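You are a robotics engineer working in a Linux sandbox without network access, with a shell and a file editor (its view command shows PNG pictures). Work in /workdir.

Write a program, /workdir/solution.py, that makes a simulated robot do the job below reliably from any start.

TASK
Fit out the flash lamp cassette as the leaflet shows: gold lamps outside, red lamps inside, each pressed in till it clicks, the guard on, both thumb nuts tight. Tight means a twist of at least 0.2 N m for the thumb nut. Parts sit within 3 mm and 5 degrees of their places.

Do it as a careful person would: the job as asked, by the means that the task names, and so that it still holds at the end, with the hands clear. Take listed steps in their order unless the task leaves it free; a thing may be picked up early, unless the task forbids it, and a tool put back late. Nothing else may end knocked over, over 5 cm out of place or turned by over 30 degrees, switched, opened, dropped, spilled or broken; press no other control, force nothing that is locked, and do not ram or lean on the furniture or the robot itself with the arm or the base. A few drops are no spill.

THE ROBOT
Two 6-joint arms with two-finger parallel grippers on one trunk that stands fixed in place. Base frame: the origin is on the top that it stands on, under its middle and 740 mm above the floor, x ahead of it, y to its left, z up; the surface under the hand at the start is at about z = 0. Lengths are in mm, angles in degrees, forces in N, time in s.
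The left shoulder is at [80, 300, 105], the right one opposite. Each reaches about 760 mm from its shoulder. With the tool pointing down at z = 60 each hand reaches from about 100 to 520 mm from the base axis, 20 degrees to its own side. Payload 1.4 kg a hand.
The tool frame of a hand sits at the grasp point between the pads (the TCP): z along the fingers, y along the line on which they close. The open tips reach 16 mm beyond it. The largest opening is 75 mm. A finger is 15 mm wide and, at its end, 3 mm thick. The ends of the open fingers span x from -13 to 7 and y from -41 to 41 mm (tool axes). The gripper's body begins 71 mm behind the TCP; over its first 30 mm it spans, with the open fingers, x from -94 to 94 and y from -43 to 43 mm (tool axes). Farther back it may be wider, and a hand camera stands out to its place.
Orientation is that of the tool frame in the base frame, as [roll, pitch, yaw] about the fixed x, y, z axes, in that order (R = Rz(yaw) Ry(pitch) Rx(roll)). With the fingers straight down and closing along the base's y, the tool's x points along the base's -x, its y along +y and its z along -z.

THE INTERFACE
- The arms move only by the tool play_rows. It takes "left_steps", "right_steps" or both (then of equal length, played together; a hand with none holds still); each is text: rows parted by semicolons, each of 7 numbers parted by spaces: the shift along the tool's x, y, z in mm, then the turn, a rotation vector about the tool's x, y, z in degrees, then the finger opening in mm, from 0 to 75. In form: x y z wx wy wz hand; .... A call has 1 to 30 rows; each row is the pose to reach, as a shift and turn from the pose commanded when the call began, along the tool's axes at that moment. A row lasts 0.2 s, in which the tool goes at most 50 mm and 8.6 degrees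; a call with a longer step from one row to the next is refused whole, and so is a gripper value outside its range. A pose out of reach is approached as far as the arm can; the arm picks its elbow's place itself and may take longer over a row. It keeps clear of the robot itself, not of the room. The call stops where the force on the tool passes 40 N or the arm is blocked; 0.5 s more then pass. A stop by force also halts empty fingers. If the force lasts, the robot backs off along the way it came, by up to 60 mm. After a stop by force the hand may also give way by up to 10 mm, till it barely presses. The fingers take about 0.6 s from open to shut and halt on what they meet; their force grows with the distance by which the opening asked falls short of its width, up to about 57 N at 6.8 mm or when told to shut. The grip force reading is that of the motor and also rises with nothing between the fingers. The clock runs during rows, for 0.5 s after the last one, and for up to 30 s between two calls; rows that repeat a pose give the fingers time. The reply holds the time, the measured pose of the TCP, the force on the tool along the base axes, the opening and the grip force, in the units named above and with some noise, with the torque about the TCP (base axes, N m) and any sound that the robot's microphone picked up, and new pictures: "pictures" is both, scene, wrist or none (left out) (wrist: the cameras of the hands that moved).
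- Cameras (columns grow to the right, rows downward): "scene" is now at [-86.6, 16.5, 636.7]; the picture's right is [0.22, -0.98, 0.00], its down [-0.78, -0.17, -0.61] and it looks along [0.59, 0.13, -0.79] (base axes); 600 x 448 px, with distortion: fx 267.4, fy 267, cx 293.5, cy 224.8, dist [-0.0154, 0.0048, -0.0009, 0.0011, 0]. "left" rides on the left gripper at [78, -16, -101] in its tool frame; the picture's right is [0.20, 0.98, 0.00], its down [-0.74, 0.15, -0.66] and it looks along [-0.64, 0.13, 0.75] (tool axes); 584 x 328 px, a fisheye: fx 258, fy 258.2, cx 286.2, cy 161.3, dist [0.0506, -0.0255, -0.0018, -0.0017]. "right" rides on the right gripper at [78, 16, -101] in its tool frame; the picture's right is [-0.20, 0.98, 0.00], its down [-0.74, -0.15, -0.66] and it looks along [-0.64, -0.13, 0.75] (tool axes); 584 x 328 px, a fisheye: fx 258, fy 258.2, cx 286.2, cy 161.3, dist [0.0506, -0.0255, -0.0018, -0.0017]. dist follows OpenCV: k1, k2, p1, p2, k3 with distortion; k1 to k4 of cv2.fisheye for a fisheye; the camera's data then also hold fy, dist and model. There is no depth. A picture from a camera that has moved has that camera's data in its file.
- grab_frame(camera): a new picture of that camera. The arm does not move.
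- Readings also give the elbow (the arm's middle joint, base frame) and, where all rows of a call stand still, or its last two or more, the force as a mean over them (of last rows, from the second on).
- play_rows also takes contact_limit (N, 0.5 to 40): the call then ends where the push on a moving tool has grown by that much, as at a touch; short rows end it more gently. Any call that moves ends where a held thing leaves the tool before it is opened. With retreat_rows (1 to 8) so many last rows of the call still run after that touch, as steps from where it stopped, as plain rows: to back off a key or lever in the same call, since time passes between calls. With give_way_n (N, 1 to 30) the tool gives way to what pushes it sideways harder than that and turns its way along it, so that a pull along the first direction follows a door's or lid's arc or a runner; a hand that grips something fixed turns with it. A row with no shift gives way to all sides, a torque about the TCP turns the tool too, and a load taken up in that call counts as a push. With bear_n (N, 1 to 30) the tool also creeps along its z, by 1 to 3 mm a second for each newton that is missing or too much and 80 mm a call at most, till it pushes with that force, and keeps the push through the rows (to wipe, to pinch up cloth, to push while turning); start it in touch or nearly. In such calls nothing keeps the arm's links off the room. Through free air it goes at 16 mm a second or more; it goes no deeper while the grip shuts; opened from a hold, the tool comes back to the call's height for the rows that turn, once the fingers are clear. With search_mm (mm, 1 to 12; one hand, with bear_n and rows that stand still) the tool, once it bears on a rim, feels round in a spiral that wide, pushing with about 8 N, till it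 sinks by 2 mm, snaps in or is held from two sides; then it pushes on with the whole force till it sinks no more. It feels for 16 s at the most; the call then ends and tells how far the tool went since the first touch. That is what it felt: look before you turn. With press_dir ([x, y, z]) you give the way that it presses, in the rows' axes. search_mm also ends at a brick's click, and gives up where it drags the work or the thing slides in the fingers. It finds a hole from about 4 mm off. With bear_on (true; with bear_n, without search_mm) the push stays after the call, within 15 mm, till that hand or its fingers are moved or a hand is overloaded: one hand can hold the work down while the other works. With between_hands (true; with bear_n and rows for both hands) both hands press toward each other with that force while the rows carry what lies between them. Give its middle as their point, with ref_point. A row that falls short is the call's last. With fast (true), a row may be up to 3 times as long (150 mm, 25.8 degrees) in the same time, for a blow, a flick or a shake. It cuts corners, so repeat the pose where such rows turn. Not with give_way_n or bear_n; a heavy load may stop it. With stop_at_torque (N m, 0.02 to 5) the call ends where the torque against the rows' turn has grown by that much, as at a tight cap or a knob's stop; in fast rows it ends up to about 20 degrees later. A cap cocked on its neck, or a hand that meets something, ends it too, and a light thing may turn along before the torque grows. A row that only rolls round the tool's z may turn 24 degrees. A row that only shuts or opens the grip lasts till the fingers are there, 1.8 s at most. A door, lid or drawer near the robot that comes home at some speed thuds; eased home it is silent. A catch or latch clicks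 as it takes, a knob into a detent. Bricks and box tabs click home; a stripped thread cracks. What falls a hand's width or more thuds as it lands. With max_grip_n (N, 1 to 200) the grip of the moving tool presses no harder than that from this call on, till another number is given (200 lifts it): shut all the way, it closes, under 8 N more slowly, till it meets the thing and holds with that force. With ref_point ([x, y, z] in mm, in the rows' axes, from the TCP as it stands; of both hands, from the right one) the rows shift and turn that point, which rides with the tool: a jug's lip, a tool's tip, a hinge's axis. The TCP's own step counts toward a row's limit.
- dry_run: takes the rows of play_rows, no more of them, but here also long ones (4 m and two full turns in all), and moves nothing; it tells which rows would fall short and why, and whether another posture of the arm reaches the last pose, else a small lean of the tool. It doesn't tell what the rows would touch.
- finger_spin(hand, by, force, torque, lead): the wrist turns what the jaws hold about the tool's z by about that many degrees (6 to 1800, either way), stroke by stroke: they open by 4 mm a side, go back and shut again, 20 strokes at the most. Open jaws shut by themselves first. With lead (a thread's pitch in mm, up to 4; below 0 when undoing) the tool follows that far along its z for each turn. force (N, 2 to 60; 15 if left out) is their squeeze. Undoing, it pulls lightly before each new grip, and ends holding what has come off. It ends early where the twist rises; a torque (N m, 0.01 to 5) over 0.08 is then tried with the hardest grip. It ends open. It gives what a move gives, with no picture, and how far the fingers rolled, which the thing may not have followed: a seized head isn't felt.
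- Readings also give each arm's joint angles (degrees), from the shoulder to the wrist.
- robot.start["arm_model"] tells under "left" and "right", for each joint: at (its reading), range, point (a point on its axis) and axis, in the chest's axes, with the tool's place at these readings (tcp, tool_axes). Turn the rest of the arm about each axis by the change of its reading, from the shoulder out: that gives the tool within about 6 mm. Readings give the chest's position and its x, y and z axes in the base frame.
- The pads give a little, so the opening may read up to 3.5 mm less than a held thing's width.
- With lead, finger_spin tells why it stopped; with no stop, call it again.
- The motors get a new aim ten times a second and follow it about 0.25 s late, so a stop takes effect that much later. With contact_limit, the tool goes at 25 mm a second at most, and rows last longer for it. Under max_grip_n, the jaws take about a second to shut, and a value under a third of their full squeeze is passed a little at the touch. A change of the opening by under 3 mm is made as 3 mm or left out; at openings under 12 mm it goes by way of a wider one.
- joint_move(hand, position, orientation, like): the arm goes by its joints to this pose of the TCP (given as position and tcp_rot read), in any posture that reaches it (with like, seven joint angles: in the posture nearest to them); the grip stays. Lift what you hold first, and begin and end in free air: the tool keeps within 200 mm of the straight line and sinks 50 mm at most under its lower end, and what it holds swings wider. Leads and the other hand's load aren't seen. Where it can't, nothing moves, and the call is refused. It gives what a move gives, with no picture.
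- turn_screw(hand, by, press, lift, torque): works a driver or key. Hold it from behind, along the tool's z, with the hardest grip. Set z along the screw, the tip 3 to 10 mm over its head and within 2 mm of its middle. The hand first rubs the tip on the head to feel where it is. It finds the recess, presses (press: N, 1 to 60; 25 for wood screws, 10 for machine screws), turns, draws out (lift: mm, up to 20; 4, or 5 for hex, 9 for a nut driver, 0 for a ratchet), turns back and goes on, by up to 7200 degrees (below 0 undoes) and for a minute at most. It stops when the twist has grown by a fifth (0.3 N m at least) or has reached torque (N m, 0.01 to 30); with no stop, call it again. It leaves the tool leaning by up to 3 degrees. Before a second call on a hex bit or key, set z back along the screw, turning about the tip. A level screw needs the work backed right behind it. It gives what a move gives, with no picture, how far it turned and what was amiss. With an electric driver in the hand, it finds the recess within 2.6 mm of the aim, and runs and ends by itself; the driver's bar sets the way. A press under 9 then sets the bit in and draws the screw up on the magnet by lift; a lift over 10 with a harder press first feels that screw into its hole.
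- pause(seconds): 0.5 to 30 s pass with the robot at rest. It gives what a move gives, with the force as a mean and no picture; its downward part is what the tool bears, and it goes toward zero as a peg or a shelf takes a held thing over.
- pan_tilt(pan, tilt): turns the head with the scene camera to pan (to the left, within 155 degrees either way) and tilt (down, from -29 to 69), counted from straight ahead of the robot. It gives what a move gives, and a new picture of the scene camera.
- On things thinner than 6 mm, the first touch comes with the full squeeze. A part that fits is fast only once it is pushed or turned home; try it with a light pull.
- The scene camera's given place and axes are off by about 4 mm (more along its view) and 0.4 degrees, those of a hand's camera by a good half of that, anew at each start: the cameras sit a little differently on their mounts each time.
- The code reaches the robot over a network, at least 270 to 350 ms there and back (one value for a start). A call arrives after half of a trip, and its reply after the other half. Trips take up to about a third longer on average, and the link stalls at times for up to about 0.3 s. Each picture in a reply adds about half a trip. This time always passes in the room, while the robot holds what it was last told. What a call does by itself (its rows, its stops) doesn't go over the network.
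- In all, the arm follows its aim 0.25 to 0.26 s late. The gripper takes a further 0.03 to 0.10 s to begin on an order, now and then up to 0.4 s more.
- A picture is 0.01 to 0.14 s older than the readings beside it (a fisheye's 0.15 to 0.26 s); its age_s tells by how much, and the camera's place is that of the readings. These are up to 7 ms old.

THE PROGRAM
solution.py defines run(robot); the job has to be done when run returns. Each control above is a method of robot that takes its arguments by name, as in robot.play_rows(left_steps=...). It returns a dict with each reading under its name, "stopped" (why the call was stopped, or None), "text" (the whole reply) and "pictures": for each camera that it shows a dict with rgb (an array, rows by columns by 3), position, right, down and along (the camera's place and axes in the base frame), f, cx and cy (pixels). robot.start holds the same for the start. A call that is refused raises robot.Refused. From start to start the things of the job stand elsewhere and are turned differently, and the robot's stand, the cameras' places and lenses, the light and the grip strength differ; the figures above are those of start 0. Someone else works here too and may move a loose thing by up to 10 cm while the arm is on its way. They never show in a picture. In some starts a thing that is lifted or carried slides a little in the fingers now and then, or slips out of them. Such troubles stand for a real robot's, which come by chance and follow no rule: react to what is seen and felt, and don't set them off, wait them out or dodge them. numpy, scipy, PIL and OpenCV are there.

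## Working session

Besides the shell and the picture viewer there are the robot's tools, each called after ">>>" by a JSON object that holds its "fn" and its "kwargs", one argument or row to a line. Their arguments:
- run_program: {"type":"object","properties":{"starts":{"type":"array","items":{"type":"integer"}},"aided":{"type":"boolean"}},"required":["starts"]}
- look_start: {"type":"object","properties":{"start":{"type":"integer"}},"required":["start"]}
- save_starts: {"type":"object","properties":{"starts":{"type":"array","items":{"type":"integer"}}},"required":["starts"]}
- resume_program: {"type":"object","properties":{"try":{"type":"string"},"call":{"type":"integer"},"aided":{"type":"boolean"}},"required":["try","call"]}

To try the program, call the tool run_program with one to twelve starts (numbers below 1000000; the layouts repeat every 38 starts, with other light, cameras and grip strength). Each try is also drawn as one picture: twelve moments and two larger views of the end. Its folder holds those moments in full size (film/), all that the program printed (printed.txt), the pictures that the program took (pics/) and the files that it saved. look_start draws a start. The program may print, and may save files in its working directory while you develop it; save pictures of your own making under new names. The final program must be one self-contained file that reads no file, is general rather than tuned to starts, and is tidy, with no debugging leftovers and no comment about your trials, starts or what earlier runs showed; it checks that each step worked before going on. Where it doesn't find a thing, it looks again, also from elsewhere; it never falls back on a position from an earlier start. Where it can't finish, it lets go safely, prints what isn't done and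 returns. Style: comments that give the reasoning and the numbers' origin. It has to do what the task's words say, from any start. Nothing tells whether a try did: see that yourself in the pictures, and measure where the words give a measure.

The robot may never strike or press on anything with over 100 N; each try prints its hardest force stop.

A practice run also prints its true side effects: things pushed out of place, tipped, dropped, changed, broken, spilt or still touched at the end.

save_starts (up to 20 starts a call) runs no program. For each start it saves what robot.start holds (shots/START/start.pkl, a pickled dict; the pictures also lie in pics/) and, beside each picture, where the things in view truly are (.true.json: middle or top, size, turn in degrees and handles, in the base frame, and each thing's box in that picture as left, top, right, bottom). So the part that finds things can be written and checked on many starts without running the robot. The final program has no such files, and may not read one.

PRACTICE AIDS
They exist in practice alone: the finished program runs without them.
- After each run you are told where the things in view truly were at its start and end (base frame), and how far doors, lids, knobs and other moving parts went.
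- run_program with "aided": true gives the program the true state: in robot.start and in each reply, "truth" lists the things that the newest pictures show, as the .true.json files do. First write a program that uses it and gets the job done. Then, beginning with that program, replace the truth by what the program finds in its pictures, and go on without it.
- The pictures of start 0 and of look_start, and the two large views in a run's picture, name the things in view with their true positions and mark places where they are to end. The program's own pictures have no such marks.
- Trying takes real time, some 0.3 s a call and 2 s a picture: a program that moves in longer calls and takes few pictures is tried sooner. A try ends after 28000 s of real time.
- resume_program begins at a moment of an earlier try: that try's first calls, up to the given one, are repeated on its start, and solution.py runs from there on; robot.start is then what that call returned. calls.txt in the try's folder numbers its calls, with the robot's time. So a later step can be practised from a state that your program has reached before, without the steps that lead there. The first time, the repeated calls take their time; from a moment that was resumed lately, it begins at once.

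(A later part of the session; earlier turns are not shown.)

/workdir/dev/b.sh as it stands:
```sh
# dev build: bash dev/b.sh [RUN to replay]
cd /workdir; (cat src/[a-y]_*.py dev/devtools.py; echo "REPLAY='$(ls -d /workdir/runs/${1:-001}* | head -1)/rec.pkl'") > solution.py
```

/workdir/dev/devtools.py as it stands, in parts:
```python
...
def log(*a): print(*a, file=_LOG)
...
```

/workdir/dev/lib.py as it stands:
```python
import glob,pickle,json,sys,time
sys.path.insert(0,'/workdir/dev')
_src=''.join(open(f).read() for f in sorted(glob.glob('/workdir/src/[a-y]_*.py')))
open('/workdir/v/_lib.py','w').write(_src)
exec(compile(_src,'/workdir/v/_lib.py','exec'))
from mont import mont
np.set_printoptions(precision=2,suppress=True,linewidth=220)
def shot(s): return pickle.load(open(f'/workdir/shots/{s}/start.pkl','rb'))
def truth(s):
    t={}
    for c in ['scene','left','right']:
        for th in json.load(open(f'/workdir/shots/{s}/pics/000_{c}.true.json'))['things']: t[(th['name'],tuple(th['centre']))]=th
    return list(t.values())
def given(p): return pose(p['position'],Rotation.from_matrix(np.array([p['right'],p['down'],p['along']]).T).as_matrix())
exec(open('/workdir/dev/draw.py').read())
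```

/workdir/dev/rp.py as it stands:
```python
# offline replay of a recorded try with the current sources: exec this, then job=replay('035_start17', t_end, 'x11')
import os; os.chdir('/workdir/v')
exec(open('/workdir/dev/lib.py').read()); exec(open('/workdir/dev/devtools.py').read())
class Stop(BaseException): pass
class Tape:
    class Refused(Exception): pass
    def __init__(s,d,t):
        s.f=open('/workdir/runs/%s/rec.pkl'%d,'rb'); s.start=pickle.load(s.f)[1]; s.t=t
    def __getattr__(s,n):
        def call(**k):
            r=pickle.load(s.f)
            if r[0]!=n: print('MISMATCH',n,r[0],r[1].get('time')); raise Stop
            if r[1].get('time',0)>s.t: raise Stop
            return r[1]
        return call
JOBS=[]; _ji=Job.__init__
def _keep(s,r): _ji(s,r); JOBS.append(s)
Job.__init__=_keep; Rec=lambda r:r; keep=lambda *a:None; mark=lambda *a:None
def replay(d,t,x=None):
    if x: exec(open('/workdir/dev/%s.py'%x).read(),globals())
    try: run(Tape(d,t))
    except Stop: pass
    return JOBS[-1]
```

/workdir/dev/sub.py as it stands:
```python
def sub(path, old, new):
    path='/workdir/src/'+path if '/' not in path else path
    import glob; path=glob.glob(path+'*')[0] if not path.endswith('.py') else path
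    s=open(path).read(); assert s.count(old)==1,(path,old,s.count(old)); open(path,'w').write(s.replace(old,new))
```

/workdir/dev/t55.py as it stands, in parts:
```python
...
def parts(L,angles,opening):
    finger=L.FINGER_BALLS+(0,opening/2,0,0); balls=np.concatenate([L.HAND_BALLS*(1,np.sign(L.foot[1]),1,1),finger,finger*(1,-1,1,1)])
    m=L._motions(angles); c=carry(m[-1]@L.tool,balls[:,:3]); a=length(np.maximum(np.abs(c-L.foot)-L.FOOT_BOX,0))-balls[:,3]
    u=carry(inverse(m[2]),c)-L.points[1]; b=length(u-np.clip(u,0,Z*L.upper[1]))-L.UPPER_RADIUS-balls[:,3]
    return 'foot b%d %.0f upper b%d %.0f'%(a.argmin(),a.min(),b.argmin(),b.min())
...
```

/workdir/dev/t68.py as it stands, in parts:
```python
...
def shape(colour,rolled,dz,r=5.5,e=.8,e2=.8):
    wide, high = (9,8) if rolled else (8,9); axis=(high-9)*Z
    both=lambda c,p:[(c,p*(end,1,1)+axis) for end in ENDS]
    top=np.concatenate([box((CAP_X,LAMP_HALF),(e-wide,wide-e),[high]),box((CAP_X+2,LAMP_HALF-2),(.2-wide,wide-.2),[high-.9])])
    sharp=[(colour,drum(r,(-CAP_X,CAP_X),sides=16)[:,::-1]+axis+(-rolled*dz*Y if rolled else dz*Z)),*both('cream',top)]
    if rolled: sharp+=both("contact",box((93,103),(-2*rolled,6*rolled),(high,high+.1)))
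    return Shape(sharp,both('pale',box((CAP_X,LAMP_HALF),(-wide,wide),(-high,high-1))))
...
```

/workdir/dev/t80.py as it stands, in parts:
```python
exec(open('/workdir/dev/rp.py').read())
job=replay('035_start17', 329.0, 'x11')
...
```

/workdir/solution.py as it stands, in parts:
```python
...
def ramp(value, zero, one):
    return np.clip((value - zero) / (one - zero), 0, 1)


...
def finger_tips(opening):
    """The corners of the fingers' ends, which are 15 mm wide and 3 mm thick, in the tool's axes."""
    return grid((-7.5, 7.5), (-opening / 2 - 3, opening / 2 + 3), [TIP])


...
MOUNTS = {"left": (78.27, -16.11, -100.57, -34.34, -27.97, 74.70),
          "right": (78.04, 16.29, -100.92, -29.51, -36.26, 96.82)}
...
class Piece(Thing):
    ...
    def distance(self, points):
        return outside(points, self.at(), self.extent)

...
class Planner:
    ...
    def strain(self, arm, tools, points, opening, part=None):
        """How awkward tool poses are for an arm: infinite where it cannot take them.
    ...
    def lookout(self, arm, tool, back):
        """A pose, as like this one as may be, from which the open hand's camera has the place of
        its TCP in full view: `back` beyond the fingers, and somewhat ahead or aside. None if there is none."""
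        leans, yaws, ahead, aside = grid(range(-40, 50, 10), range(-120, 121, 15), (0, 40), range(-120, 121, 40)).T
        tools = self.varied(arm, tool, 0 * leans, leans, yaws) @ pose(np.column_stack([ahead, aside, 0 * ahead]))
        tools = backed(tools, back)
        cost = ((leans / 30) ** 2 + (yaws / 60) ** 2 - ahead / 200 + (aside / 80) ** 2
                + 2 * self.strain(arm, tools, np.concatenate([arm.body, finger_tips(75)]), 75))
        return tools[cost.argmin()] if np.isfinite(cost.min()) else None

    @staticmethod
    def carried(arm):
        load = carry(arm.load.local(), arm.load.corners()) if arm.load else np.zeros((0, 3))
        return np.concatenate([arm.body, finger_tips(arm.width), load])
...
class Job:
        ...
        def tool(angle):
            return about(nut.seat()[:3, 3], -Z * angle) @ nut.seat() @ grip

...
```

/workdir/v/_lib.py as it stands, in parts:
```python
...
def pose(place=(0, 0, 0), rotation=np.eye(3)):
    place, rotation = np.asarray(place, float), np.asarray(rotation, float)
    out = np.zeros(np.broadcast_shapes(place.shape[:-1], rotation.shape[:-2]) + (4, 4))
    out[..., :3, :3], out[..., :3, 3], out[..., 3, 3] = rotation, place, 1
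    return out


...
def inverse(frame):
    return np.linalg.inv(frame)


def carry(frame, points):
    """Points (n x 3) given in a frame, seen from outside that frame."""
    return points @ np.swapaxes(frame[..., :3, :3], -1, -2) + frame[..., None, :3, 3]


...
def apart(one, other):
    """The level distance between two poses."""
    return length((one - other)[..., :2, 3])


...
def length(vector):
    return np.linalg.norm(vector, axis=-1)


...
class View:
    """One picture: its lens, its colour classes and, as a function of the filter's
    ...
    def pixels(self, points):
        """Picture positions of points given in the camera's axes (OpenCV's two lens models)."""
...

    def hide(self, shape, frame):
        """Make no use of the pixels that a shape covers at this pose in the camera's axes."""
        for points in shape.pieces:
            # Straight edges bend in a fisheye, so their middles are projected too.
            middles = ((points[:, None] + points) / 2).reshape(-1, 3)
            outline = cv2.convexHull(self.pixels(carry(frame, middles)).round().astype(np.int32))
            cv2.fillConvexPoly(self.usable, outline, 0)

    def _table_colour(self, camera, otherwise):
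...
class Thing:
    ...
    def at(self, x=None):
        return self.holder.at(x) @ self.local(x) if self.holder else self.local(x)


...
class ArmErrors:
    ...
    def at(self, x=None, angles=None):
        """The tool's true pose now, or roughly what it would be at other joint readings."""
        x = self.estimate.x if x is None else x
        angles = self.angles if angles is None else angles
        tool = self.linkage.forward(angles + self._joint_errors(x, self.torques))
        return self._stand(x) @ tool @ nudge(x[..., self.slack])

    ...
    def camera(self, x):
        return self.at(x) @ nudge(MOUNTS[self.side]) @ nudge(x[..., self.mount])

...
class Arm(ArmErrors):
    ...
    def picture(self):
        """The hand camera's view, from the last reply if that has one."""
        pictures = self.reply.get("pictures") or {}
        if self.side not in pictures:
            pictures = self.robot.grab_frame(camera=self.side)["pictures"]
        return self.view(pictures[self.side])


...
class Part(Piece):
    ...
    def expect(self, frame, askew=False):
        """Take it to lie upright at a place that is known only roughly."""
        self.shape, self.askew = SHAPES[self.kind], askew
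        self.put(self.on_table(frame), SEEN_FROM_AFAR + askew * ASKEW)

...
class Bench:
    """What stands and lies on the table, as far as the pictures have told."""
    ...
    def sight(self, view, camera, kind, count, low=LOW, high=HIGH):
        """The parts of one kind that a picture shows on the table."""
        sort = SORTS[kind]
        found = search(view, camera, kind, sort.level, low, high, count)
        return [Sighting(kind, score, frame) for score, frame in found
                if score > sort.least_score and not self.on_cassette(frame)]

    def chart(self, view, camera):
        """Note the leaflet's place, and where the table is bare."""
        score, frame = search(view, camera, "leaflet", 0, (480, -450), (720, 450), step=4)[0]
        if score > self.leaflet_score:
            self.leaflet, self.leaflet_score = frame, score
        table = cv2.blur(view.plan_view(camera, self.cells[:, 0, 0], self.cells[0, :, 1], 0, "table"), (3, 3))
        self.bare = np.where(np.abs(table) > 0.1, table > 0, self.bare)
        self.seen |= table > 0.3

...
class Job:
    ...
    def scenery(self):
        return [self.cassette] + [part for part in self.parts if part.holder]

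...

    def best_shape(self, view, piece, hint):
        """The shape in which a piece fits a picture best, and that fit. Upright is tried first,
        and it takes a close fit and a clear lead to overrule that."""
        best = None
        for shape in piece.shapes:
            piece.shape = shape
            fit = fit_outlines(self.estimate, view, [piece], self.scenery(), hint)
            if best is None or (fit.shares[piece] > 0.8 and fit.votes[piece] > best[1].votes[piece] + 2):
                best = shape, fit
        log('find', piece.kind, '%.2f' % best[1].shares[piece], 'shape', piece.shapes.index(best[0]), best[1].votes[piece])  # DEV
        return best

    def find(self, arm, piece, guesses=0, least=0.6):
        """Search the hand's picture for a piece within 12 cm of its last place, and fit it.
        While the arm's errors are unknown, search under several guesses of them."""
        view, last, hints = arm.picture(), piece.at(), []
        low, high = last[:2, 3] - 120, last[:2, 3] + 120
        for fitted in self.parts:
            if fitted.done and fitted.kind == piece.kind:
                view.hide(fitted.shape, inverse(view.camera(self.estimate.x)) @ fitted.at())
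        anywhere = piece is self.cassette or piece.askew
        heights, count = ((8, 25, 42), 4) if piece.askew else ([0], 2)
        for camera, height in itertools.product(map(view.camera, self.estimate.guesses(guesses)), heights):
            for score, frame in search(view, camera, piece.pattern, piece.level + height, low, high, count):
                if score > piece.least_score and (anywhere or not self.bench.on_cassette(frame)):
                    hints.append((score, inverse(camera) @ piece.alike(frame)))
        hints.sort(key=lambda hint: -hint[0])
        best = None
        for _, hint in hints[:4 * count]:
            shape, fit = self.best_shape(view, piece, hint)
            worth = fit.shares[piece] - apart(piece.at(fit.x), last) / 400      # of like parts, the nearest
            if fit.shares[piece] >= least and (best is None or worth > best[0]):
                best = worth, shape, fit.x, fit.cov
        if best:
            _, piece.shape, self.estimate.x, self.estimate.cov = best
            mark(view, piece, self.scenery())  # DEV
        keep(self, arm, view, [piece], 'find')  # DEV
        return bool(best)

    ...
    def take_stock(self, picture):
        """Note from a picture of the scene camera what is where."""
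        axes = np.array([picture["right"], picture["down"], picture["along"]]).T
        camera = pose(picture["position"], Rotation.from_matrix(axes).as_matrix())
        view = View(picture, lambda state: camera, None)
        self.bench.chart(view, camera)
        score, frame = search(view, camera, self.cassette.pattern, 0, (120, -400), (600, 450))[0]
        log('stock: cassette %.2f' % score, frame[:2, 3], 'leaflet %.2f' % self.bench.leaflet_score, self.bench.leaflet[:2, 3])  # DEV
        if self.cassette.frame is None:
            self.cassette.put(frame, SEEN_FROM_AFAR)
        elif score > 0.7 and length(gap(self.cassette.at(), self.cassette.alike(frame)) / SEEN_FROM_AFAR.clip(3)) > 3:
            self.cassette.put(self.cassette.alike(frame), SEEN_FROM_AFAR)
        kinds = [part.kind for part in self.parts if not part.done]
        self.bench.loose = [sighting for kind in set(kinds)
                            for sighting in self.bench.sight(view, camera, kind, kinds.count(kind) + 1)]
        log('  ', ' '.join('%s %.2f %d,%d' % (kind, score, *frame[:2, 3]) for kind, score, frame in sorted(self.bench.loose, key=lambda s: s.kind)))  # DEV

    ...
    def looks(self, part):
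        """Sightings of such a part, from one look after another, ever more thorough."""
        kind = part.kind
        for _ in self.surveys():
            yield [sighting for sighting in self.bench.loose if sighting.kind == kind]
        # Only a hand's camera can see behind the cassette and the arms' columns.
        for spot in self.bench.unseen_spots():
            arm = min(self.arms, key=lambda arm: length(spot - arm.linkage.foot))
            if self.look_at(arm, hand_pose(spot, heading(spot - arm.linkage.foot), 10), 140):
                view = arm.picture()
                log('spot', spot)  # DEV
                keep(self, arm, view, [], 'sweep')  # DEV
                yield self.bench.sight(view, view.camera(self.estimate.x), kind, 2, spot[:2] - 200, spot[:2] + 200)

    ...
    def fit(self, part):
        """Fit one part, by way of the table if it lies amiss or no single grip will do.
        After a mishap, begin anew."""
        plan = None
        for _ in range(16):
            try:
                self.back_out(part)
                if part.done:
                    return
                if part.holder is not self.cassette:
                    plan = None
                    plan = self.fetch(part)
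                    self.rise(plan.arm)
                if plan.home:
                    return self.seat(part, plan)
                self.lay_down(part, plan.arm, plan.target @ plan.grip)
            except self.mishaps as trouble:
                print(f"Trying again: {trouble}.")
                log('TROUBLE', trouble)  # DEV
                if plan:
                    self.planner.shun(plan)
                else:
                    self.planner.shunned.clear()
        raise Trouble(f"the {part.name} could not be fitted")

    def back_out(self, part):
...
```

View /workdir/v/a.png

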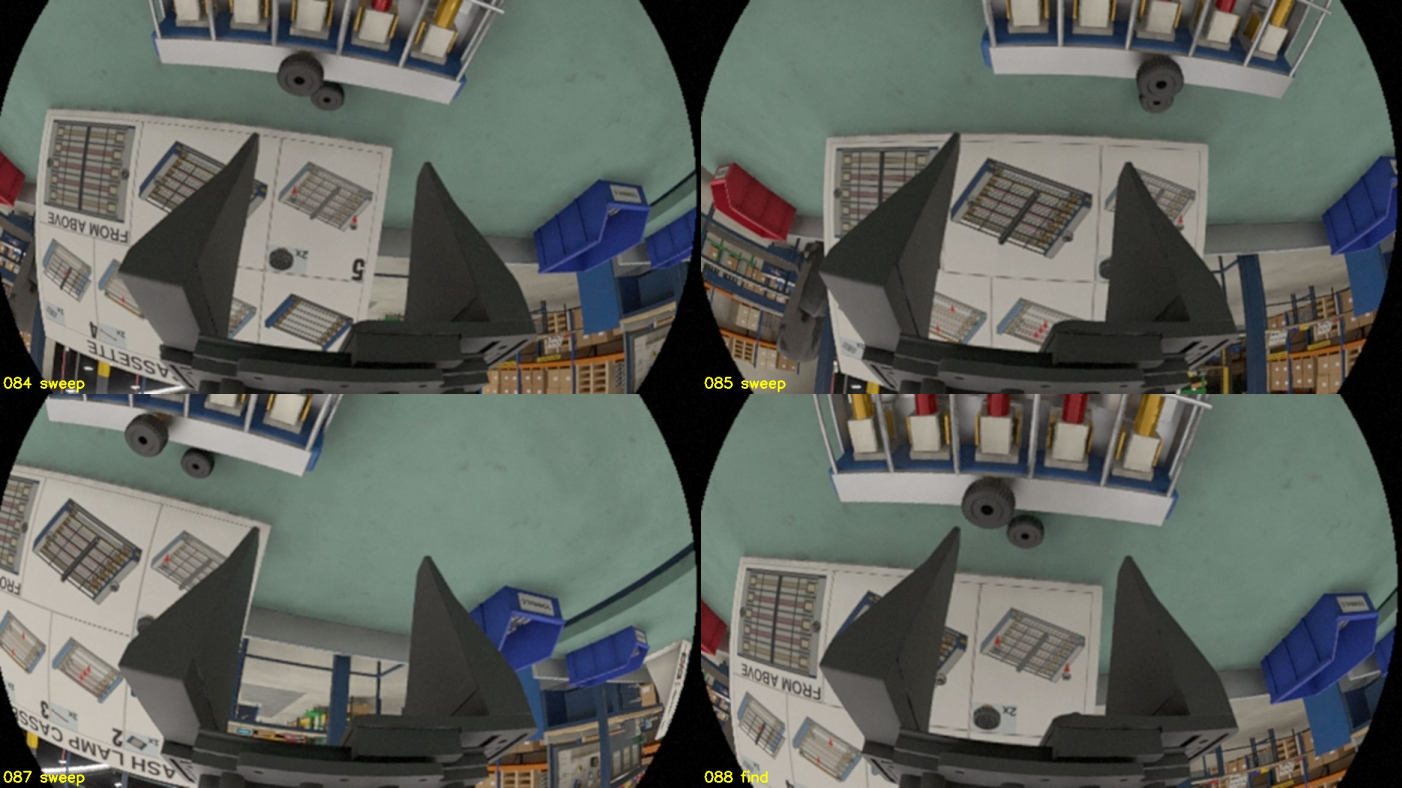

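```bash
cd /workdir; rm -rf v/src_039; cp -r src v/src_039; cat > dev/e1.py <<'E'
exec(open('/workdir/dev/sub.py').read())
sub('c_','''    def hide(self, shape, frame):
        """Make no use of the pixels that a shape covers at this pose in the camera's axes."""
        for points in shape.pieces:
            # Straight edges bend in a fisheye, so their middles are projected too.
            middles = ((points[:, None] + points) / 2).reshape(-1, 3)
            outline = cv2.convexHull(self.pixels(carry(frame, middles)).round().astype(np.int32))
            cv2.fillConvexPoly(self.usable, outline, 0)
''','''    def _covered(self, shape, frame):
        """The pixels that a shape covers at this pose in the camera's axes."""
        covered = np.zeros(self.usable.shape, np.uint8)
        for points in shape.pieces:
            # Straight edges bend in a fisheye, so their middles are projected too.
            middles = ((points[:, None] + points) / 2).reshape(-1, 3)
            outline = cv2.convexHull(self.pixels(carry(frame, middles)).round().astype(np.int32))
            cv2.fillConvexPoly(covered, outline, 1)
        return covered > 0

    def hide(self, shape, frame):
        """Make no use of a shape's pixels."""
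        self.usable[self._covered(shape, frame)] = 0

    def erase(self, shape, frame):
        """Paint a shape over with bare table, so that a part beside it stands out as it does elsewhere."""
        covered = self._covered(shape, frame)
        for colour, image in self.classes.items():
            image[covered] = colour == "table"
''')
sub('i_','''    def chart(self, view, camera):''','''    def take_in(self, sightings):
        """Replace the list of loose parts. An older sighting stays on it while its place is merely hidden."""
        def hidden(old):
            return (not self.bare[length(self.cells[..., :2] - old.frame[:2, 3]) < self.CELL].any()
                    and all(new.kind != old.kind or apart(new.frame, old.frame) > 40 for new in sightings))

        self.loose = sightings + [old._replace(score=0.9 * old.score) for old in self.loose if hidden(old)]

    def chart(self, view, camera):''')
sub('k_','''        self.bench.loose = [sighting for kind in set(kinds)
                            for sighting in self.bench.sight(view, camera, kind, kinds.count(kind) + 1)]
''','''        self.bench.take_in([sighting for kind in sorted(set(kinds))
                            for sighting in self.bench.sight(view, camera, kind, kinds.count(kind) + 1)])
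''')
sub('k_','''    def best_shape(self''','''    def search_view(self, arm, piece):
        """The hand's picture, rid of what might be mistaken for a piece or merge with it."""
        view = arm.picture()
        for thing in self.scenery() if piece is not self.cassette else ():
            frame = inverse(view.camera(self.estimate.x)) @ thing.at()
            if not piece.askew:
                view.erase(thing.shape, frame)
            elif thing.kind == piece.kind:
                view.hide(thing.shape, frame)
        return view

    def best_shape(self''')
sub('k_','''        view, last, hints = arm.picture(), piece.at(), []
        low, high = last[:2, 3] - 120, last[:2, 3] + 120
        for fitted in self.parts:
            if fitted.done and fitted.kind == piece.kind:
                view.hide(fitted.shape, inverse(view.camera(self.estimate.x)) @ fitted.at())
''','''        view, last, hints = self.search_view(arm, piece), piece.at(), []
        low, high = last[:2, 3] - 120, last[:2, 3] + 120
''')
sub('k_','''        best = None
        for _, hint in hints[:4 * count]:''','''        log('hints', piece.pattern, ' '.join('%.2f' % h[0] for h in hints[:4]))  # DEV
        best = None
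        for _, hint in hints[:4 * count]:''')
sub('k_','''                view = arm.picture()
                log('spot', spot)''','''                part.expect(pose(spot))
                view = self.search_view(arm, part)
                log('spot', spot)''')
sub('k_','''        plan = None
        for _ in range(16):
            try:''','''        plan, patience = None, 20
        while patience > 0:
            patience -= 1
            try:''')
sub('k_','''                    self.planner.shunned.clear()
''','''                    self.planner.shunned.clear()
                    patience -= 4       # the whole table may have been searched in vain
''')
E
python3 dev/e1.py; grep -n " 5[0-9][0-9]\.\| 6[0-9][0-9]\." runs/039_start208/calls.txt | grep pan_tilt | head -3; grep -n "DONE thumb" -B2 runs/039_start208/log.txt | cut -c1-60
```

```text
188:188 504.0 s pan_tilt
190:190 509.1 s pan_tilt
238:238 686.9 s pan_tilt
418-  [ 680.0] l  5 [485.3 233.5  88.4] F [ 2.4 -0.3 -0.6] w
419-  [ 681.7] l  4 [485.8 233.4  96.8] F [-6.8  1.3 -2.5] w
420:DONE thumb nut
```

```bash
cd /workdir; cat > dev/t82.py <<'E'
exec(open('/workdir/dev/rp.py').read())
Bench.take_in=lambda s,x: setattr(s,'loose',x)
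_s=Bench.sight
def sight(s,view,camera,kind,count,*a):
    r=_s(s,view,camera,kind,count,*a)
    if a: log('   sweep', [(round(x.score,2),x.frame[:2,3]) for x in r])
    return r
Bench.sight=sight
job=replay('039_start208', 760)
E
OMP_NUM_THREADS=1 python3 dev/t82.py; grep "hints" v/log.txt | tr '\n' ';'; n=$(grep -n "DONE thumb" v/log.txt | head -1 | cut -d: -f1); tail -n +$n v/log.txt | grep -v "^  \[" | head -30 | cut -c1-150
```

```text
hints cassette 0.79 0.78 0.66 0.60;hints cassette 0.79 0.77 0.60 0.59;hints red 0.95 0.71;hints red 0.96;hints red 0.99;hints red 0.85;hints gold 0.99;hints gold 0.94;hints guard 0.85 0.71;hints nut 0.99;hints nut ;DONE thumb nut
stock: cassette 0.86 [381. 233.] leaflet 1.00 [604.  94.]
   
stock: cassette 0.85 [381. 236.] leaflet 1.00 [604.  94.]
   
stock: cassette 0.87 [378. 233.] leaflet 1.00 [604.  94.]
   
spot [240. 585.  10.]
   sweep []
spot [ 130. -405.   10.]
   sweep []
spot [130. 475.  10.]
   sweep []
spot [ 130. -515.   10.]
   sweep []
spot [130. 365.  10.]
   sweep []
spot [570. 255.  10.]
   sweep [(1.0, array([553., 247.]))]
hints nut 
spot [570. 145.  10.]
   sweep []
spot [130. 585.  10.]
   sweep []
spot [570. 365.  10.]
   sweep [(1.0, array([547., 246.]))]
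spot [240. 475.  10.]
   sweep []
spot [ 240. -515.   10.]
   sweep []
```

```bash
cd /workdir; cat > dev/e1.py <<'E'
exec(open('/workdir/dev/sub.py').read())
sub('j_','''        cost = ((leans / 30) ** 2 + (yaws / 60) ** 2 - ahead / 200 + (aside / 80) ** 2
                + 2 * self.strain(arm, tools, np.concatenate([arm.body, finger_tips(75)]), 75))
''','''        cost = ((leans / 30) ** 2 + (yaws / 60) ** 2 - ahead / 200 + (aside / 80) ** 2
                + 2 * self.strain(arm, tools, np.concatenate([arm.body, finger_tips(75)]), 75))
        # The cassette should not stand in the line of sight.
        place, eyes = tool[:3, 3], carry(tools, np.array([MOUNTS[arm.side][:3]]))
        sight = place + np.linspace(0, 0.5, 11)[:, None] * (eyes - place)
        cost += 2 * ramp(self.bench.cassette.distance(sight).min(-1), 15, -15)
''')
E
python3 dev/e1.py; bash dev/b.sh 039_start208; cat >> solution.py <<'E'
_ti = Bench.take_in
Bench.take_in = lambda s, x: setattr(s, 'loose', x)
E
```

```text
(no output)
```

>>> {"fn": "resume_program", "kwargs": {
  "try": "039_start208",
  "call": 238,
  "aided": true
}}

```text
start 208: the program ran to its end; ended at 932 s after 64 calls; force stops 0; side effects: none; picture: runs/040_start208/film.png
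truly, at the start (base frame, mm): lamp cassette middle [383.0, 239.0, 27.0], turned -5.0 degrees; lamp guard middle [543.0, 475.0, 10.0], turned 179.0 degrees; quartz lamp middle [442.0, 42.0, 9.0], turned 178.0 degrees; quartz lamp middle [219.0, -147.0, 9.0], turned -84.0 degrees; quartz lamp middle [339.0, -188.0, 9.0], turned -103.0 degrees; quartz lamp middle [538.0, -132.0, 9.0], turned -85.0 degrees; quartz lamp middle [449.0, -206.0, 9.0], turned -116.0 degrees; thumb nut middle [204.0, 447.0, 9.0], turned -122.0 degrees; thumb nut middle [563.0, 243.0, 9.0], turned -125.0 degrees; leaflet middle [710.0, 94.0, 133.0], turned -94.0 degrees; parts bin middle [719.0, -460.0, 38.0], turned -86.0 degrees
truly, at the end (base frame, mm): lamp cassette middle [383.0, 239.0, 27.0], turned -5.0 degrees; lamp guard middle [384.0, 239.0, 50.0], turned -4.0 degrees; quartz lamp middle [389.0, 314.0, 24.0], turned 175.0 degrees; quartz lamp middle [383.0, 239.0, 24.0], turned -5.0 degrees; quartz lamp middle [386.0, 277.0, 24.0], turned -5.0 degrees; quartz lamp middle [380.0, 201.0, 24.0], turned 175.0 degrees; quartz lamp middle [377.0, 163.0, 24.0], turned 175.0 degrees; thumb nut middle [507.0, 229.0, 53.0], turned -43.0 degrees; thumb nut middle [258.0, 249.0, 53.0], turned -54.0 degrees
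The cassette is fitted out.
```

```bash
cd /workdir; n=$(grep -n "live from" runs/040_start208/log.txt | head -1 | cut -d: -f1); tail -n +$n runs/040_start208/log.txt | head -60 | cut -c1-170
```

```text
--- live from here
stock: cassette 0.86 [381. 233.] leaflet 1.00 [604.  94.]
   
  [ 719.5] l 10 [-16.5 572.8 128.9] F [-0.3  1.8  0.7] w 44.1 g 0 tw 0.05    
stock: cassette 0.85 [381. 236.] leaflet 1.00 [604.  94.]
   
  [ 724.6] l 10 [219.8 532.2 128.8] F [-0.6 -1.1 -1.1] w 44.1 g 0 tw 0.05    
  [ 727.5] r 10 [ -20.8 -587.6  128.9] F [0.  0.  0.2] w 30.0 g 0 tw 0.01    
stock: cassette 0.88 [378. 233.] leaflet 1.00 [604.  94.]
   
  [ 733.0] r 10 [ 225.5 -542.7  133.4] F [-0.6  0.7 -0.3] w 30.0 g 0 tw 0.05    
  [ 734.6] l  4 [208.4 530.6 140.5] F [1.8 2.5 1.7] w 74.9 g 0 tw -0.03    
spot [240. 585.  10.]
  pic 079 sweep  | 
  [ 736.5] l  4 [220.8 534.2 131.8] F [-1.7 -1.4 -1.2] w 74.9 g 0 tw 0.02    
  [ 739.0] r  8 [ 160.  -370.3  146.7] F [ 0.1 -1.3  1.2] w 74.9 g 0 tw 0.00    
spot [ 130. -405.   10.]
  pic 080 sweep  | 
  [ 741.7] r  8 [ 223.7 -540.3  132.5] F [-1.   2.4 -1.2] w 74.9 g 0 tw -0.02    
  [ 744.0] l  7 [163.9 407.4 143. ] F [0.1 1.3 1.7] w 74.9 g 0 tw 0.01    
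spot [130. 475.  10.]
  pic 081 sweep  | 
  [ 746.5] l  7 [219.8 532.7 131. ] F [-1.3 -2.8 -1.9] w 74.9 g 0 tw 0.04    
  [ 748.9] r  8 [ 128.1 -453.6  140.8] F [ 1.6 -1.4  2.1] w 74.9 g 0 tw 0.00    
spot [ 130. -515.   10.]
  pic 082 sweep  | 
  [ 751.6] r  8 [ 223.  -541.4  131.9] F [-2.3  2.1 -1.8] w 74.9 g 0 tw -0.03    
  [ 754.1] l  8 [ 73.  428.7 148.2] F [0.3 1.3 2. ] w 74.9 g 0 tw -0.02    
spot [130. 365.  10.]
  pic 083 sweep  | 
  [ 758.6] l 17 [523.1 257.1 144.1] F [-5.9  0.  -2.8] w 74.9 g 0 tw -0.00    
spot [570. 255.  10.]
  pic 084 sweep  | 
  [ 761.1] l  7 [497.1 277.3 100.7] F [-0.3 -0.2  0.2] w 74.9 g 0 tw 0.09    
hints nut 1.00
find nut 1.00 shape 0 31
  pic 085 find nut 1.00/31 | nut [563 243   9]/-125/0 err [-10.6   4.3  -0. ]
  [ 763.6] l  3 [496.4 277.   98.5] F [ 2.4 -0.6  0.9] w 44.1 g 0 tw -0.01    
PLAN nut left home cost 0.3 {'_pitch': 10.0} [552.4 247.3] -> [246.6 249.1] 190.0
  [ 768.0] l 14 [541.8 249.   41.2] F [-2.5 -0.5  0.3] w 44.1 g 0 tw -0.00    
  pic 086 see nut 1.00/47 | nut [563 243   9]/-125/0 err [-9.1  2.5 -0. ]
  [ 771.9] l 14 [549.2 247.4  17.6] F [-2.8  0.3 -0.2] w 44.1 g 0 tw 0.00    
  [ 773.5] l  3 [549.2 246.1  17.3] F [ 3.3 -0.6  2.2] w 25.5 g 58 tw 0.01    
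  tips at -0.3
  pic 087 see nut 0.83/18 | nut [563 242   9]/-124/0 err [-9.8  3.1 -0. ]
  [ 775.6] l  5 [542.7 246.8  34.4] F [ 1.1 -0.1 -1. ] w 25.5 g 57 tw 0.02    
  [ 777.5] l  5 [543.9 246.8  94.5] F [1.2 0.  0.3] w 25.5 g 57 tw 0.03    
  [ 781.6] l 16 [244.  245.6 104.2] F [ 1.6 -0.2  1.1] w 25.5 g 58 tw -0.01    
  pic 088 see cass 0.61/74 guar 0.92/209 nut 1.00/30 |  guar in cass [-1.  -0.1 50. ] tilt 0 err [ 0.1 -0.2 -0.4] nut in cass [127.4   1.1  95. ] tilt 0 err [-0.4 -1.7  0
  [ 785.1] l 12 [245.9 245.4  82.2] F [-0.6 -0.7  0.9] w 25.5 g 58 tw 0.04    
  pic 089 see cass 0.75/84 guar 0.92/224 nut 1.00/30 |  guar in cass [-1.  -0.1 50. ] tilt 0 err [ 0.1 -0.2 -0.4] nut in cass [125.3   1.9  73. ] tilt 0 err [ 0.3 -1.5  0
over [ 0.  0. 16.] [-0.4  0.6 14.7] in hand [-0.7 -0.  -0.1  0.   0.6  0. ]
  [ 788.8] l 12 [246.2 245.7  75.1] F [-1.3  0.5 -1.1] w 25.5 g 58 tw 0.03    
  pic 090 see cass 0.66/89 guar 0.91/230 nut 1.00/30 |  guar in cass [-1.  -0.1 50. ] tilt 0 err [ 0.1 -0.1 -0.4] nut in cass [125.5  -0.1  66. ] tilt 0 err [-0.7 -0.4  0
over [0. 0. 8.] [ 0.5 -0.2  7.5] in hand [-0.6 -0.  -0.2  0.   0.6  0. ]
  [ 792.4] l 12 [246.4 244.7  67.8] F [ 0.  -1.   2.2] w 25.5 g 57 tw -0.05    
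  [ 794.0] l  4 [246.1 244.4  67.4] F [1.  0.1 6.5] w 25.5 g 57 tw -0.07    
  pic 091 see cass 0.66/80 guar 0.88/230 nut 1.00/29 |  guar in cass [-1.  -0.1 50. ] tilt 0 err [ 0.1 -0.1 -0.4] nut in cass [125.4   0.9  59. ] tilt 0 err [-0.3 -0.3 -0
over [-0. -0. -2.] [-0.7  0.1 -0. ] in hand [-0.5  0.  -0.3  0.   0.8  0. ]
  [ 796.0] l  4 [246.4 244.6  67.9] F [-1.   0.6  1.6] w 25.5 g 58 tw -0.01    
```

```bash
cd /workdir; rm -rf runs/039_start208/pics runs/039_start208/k[2-9]*.jpg runs/039_start208/k1[4-9]*.jpg
bash dev/b.sh 022; OMP_NUM_THREADS=1 timeout 570 python3 dev/fake2.py 2>&1 | awk '{n[$2]++} END{for(k in n) print k, n[k]}'
```

```text
ok 38
```

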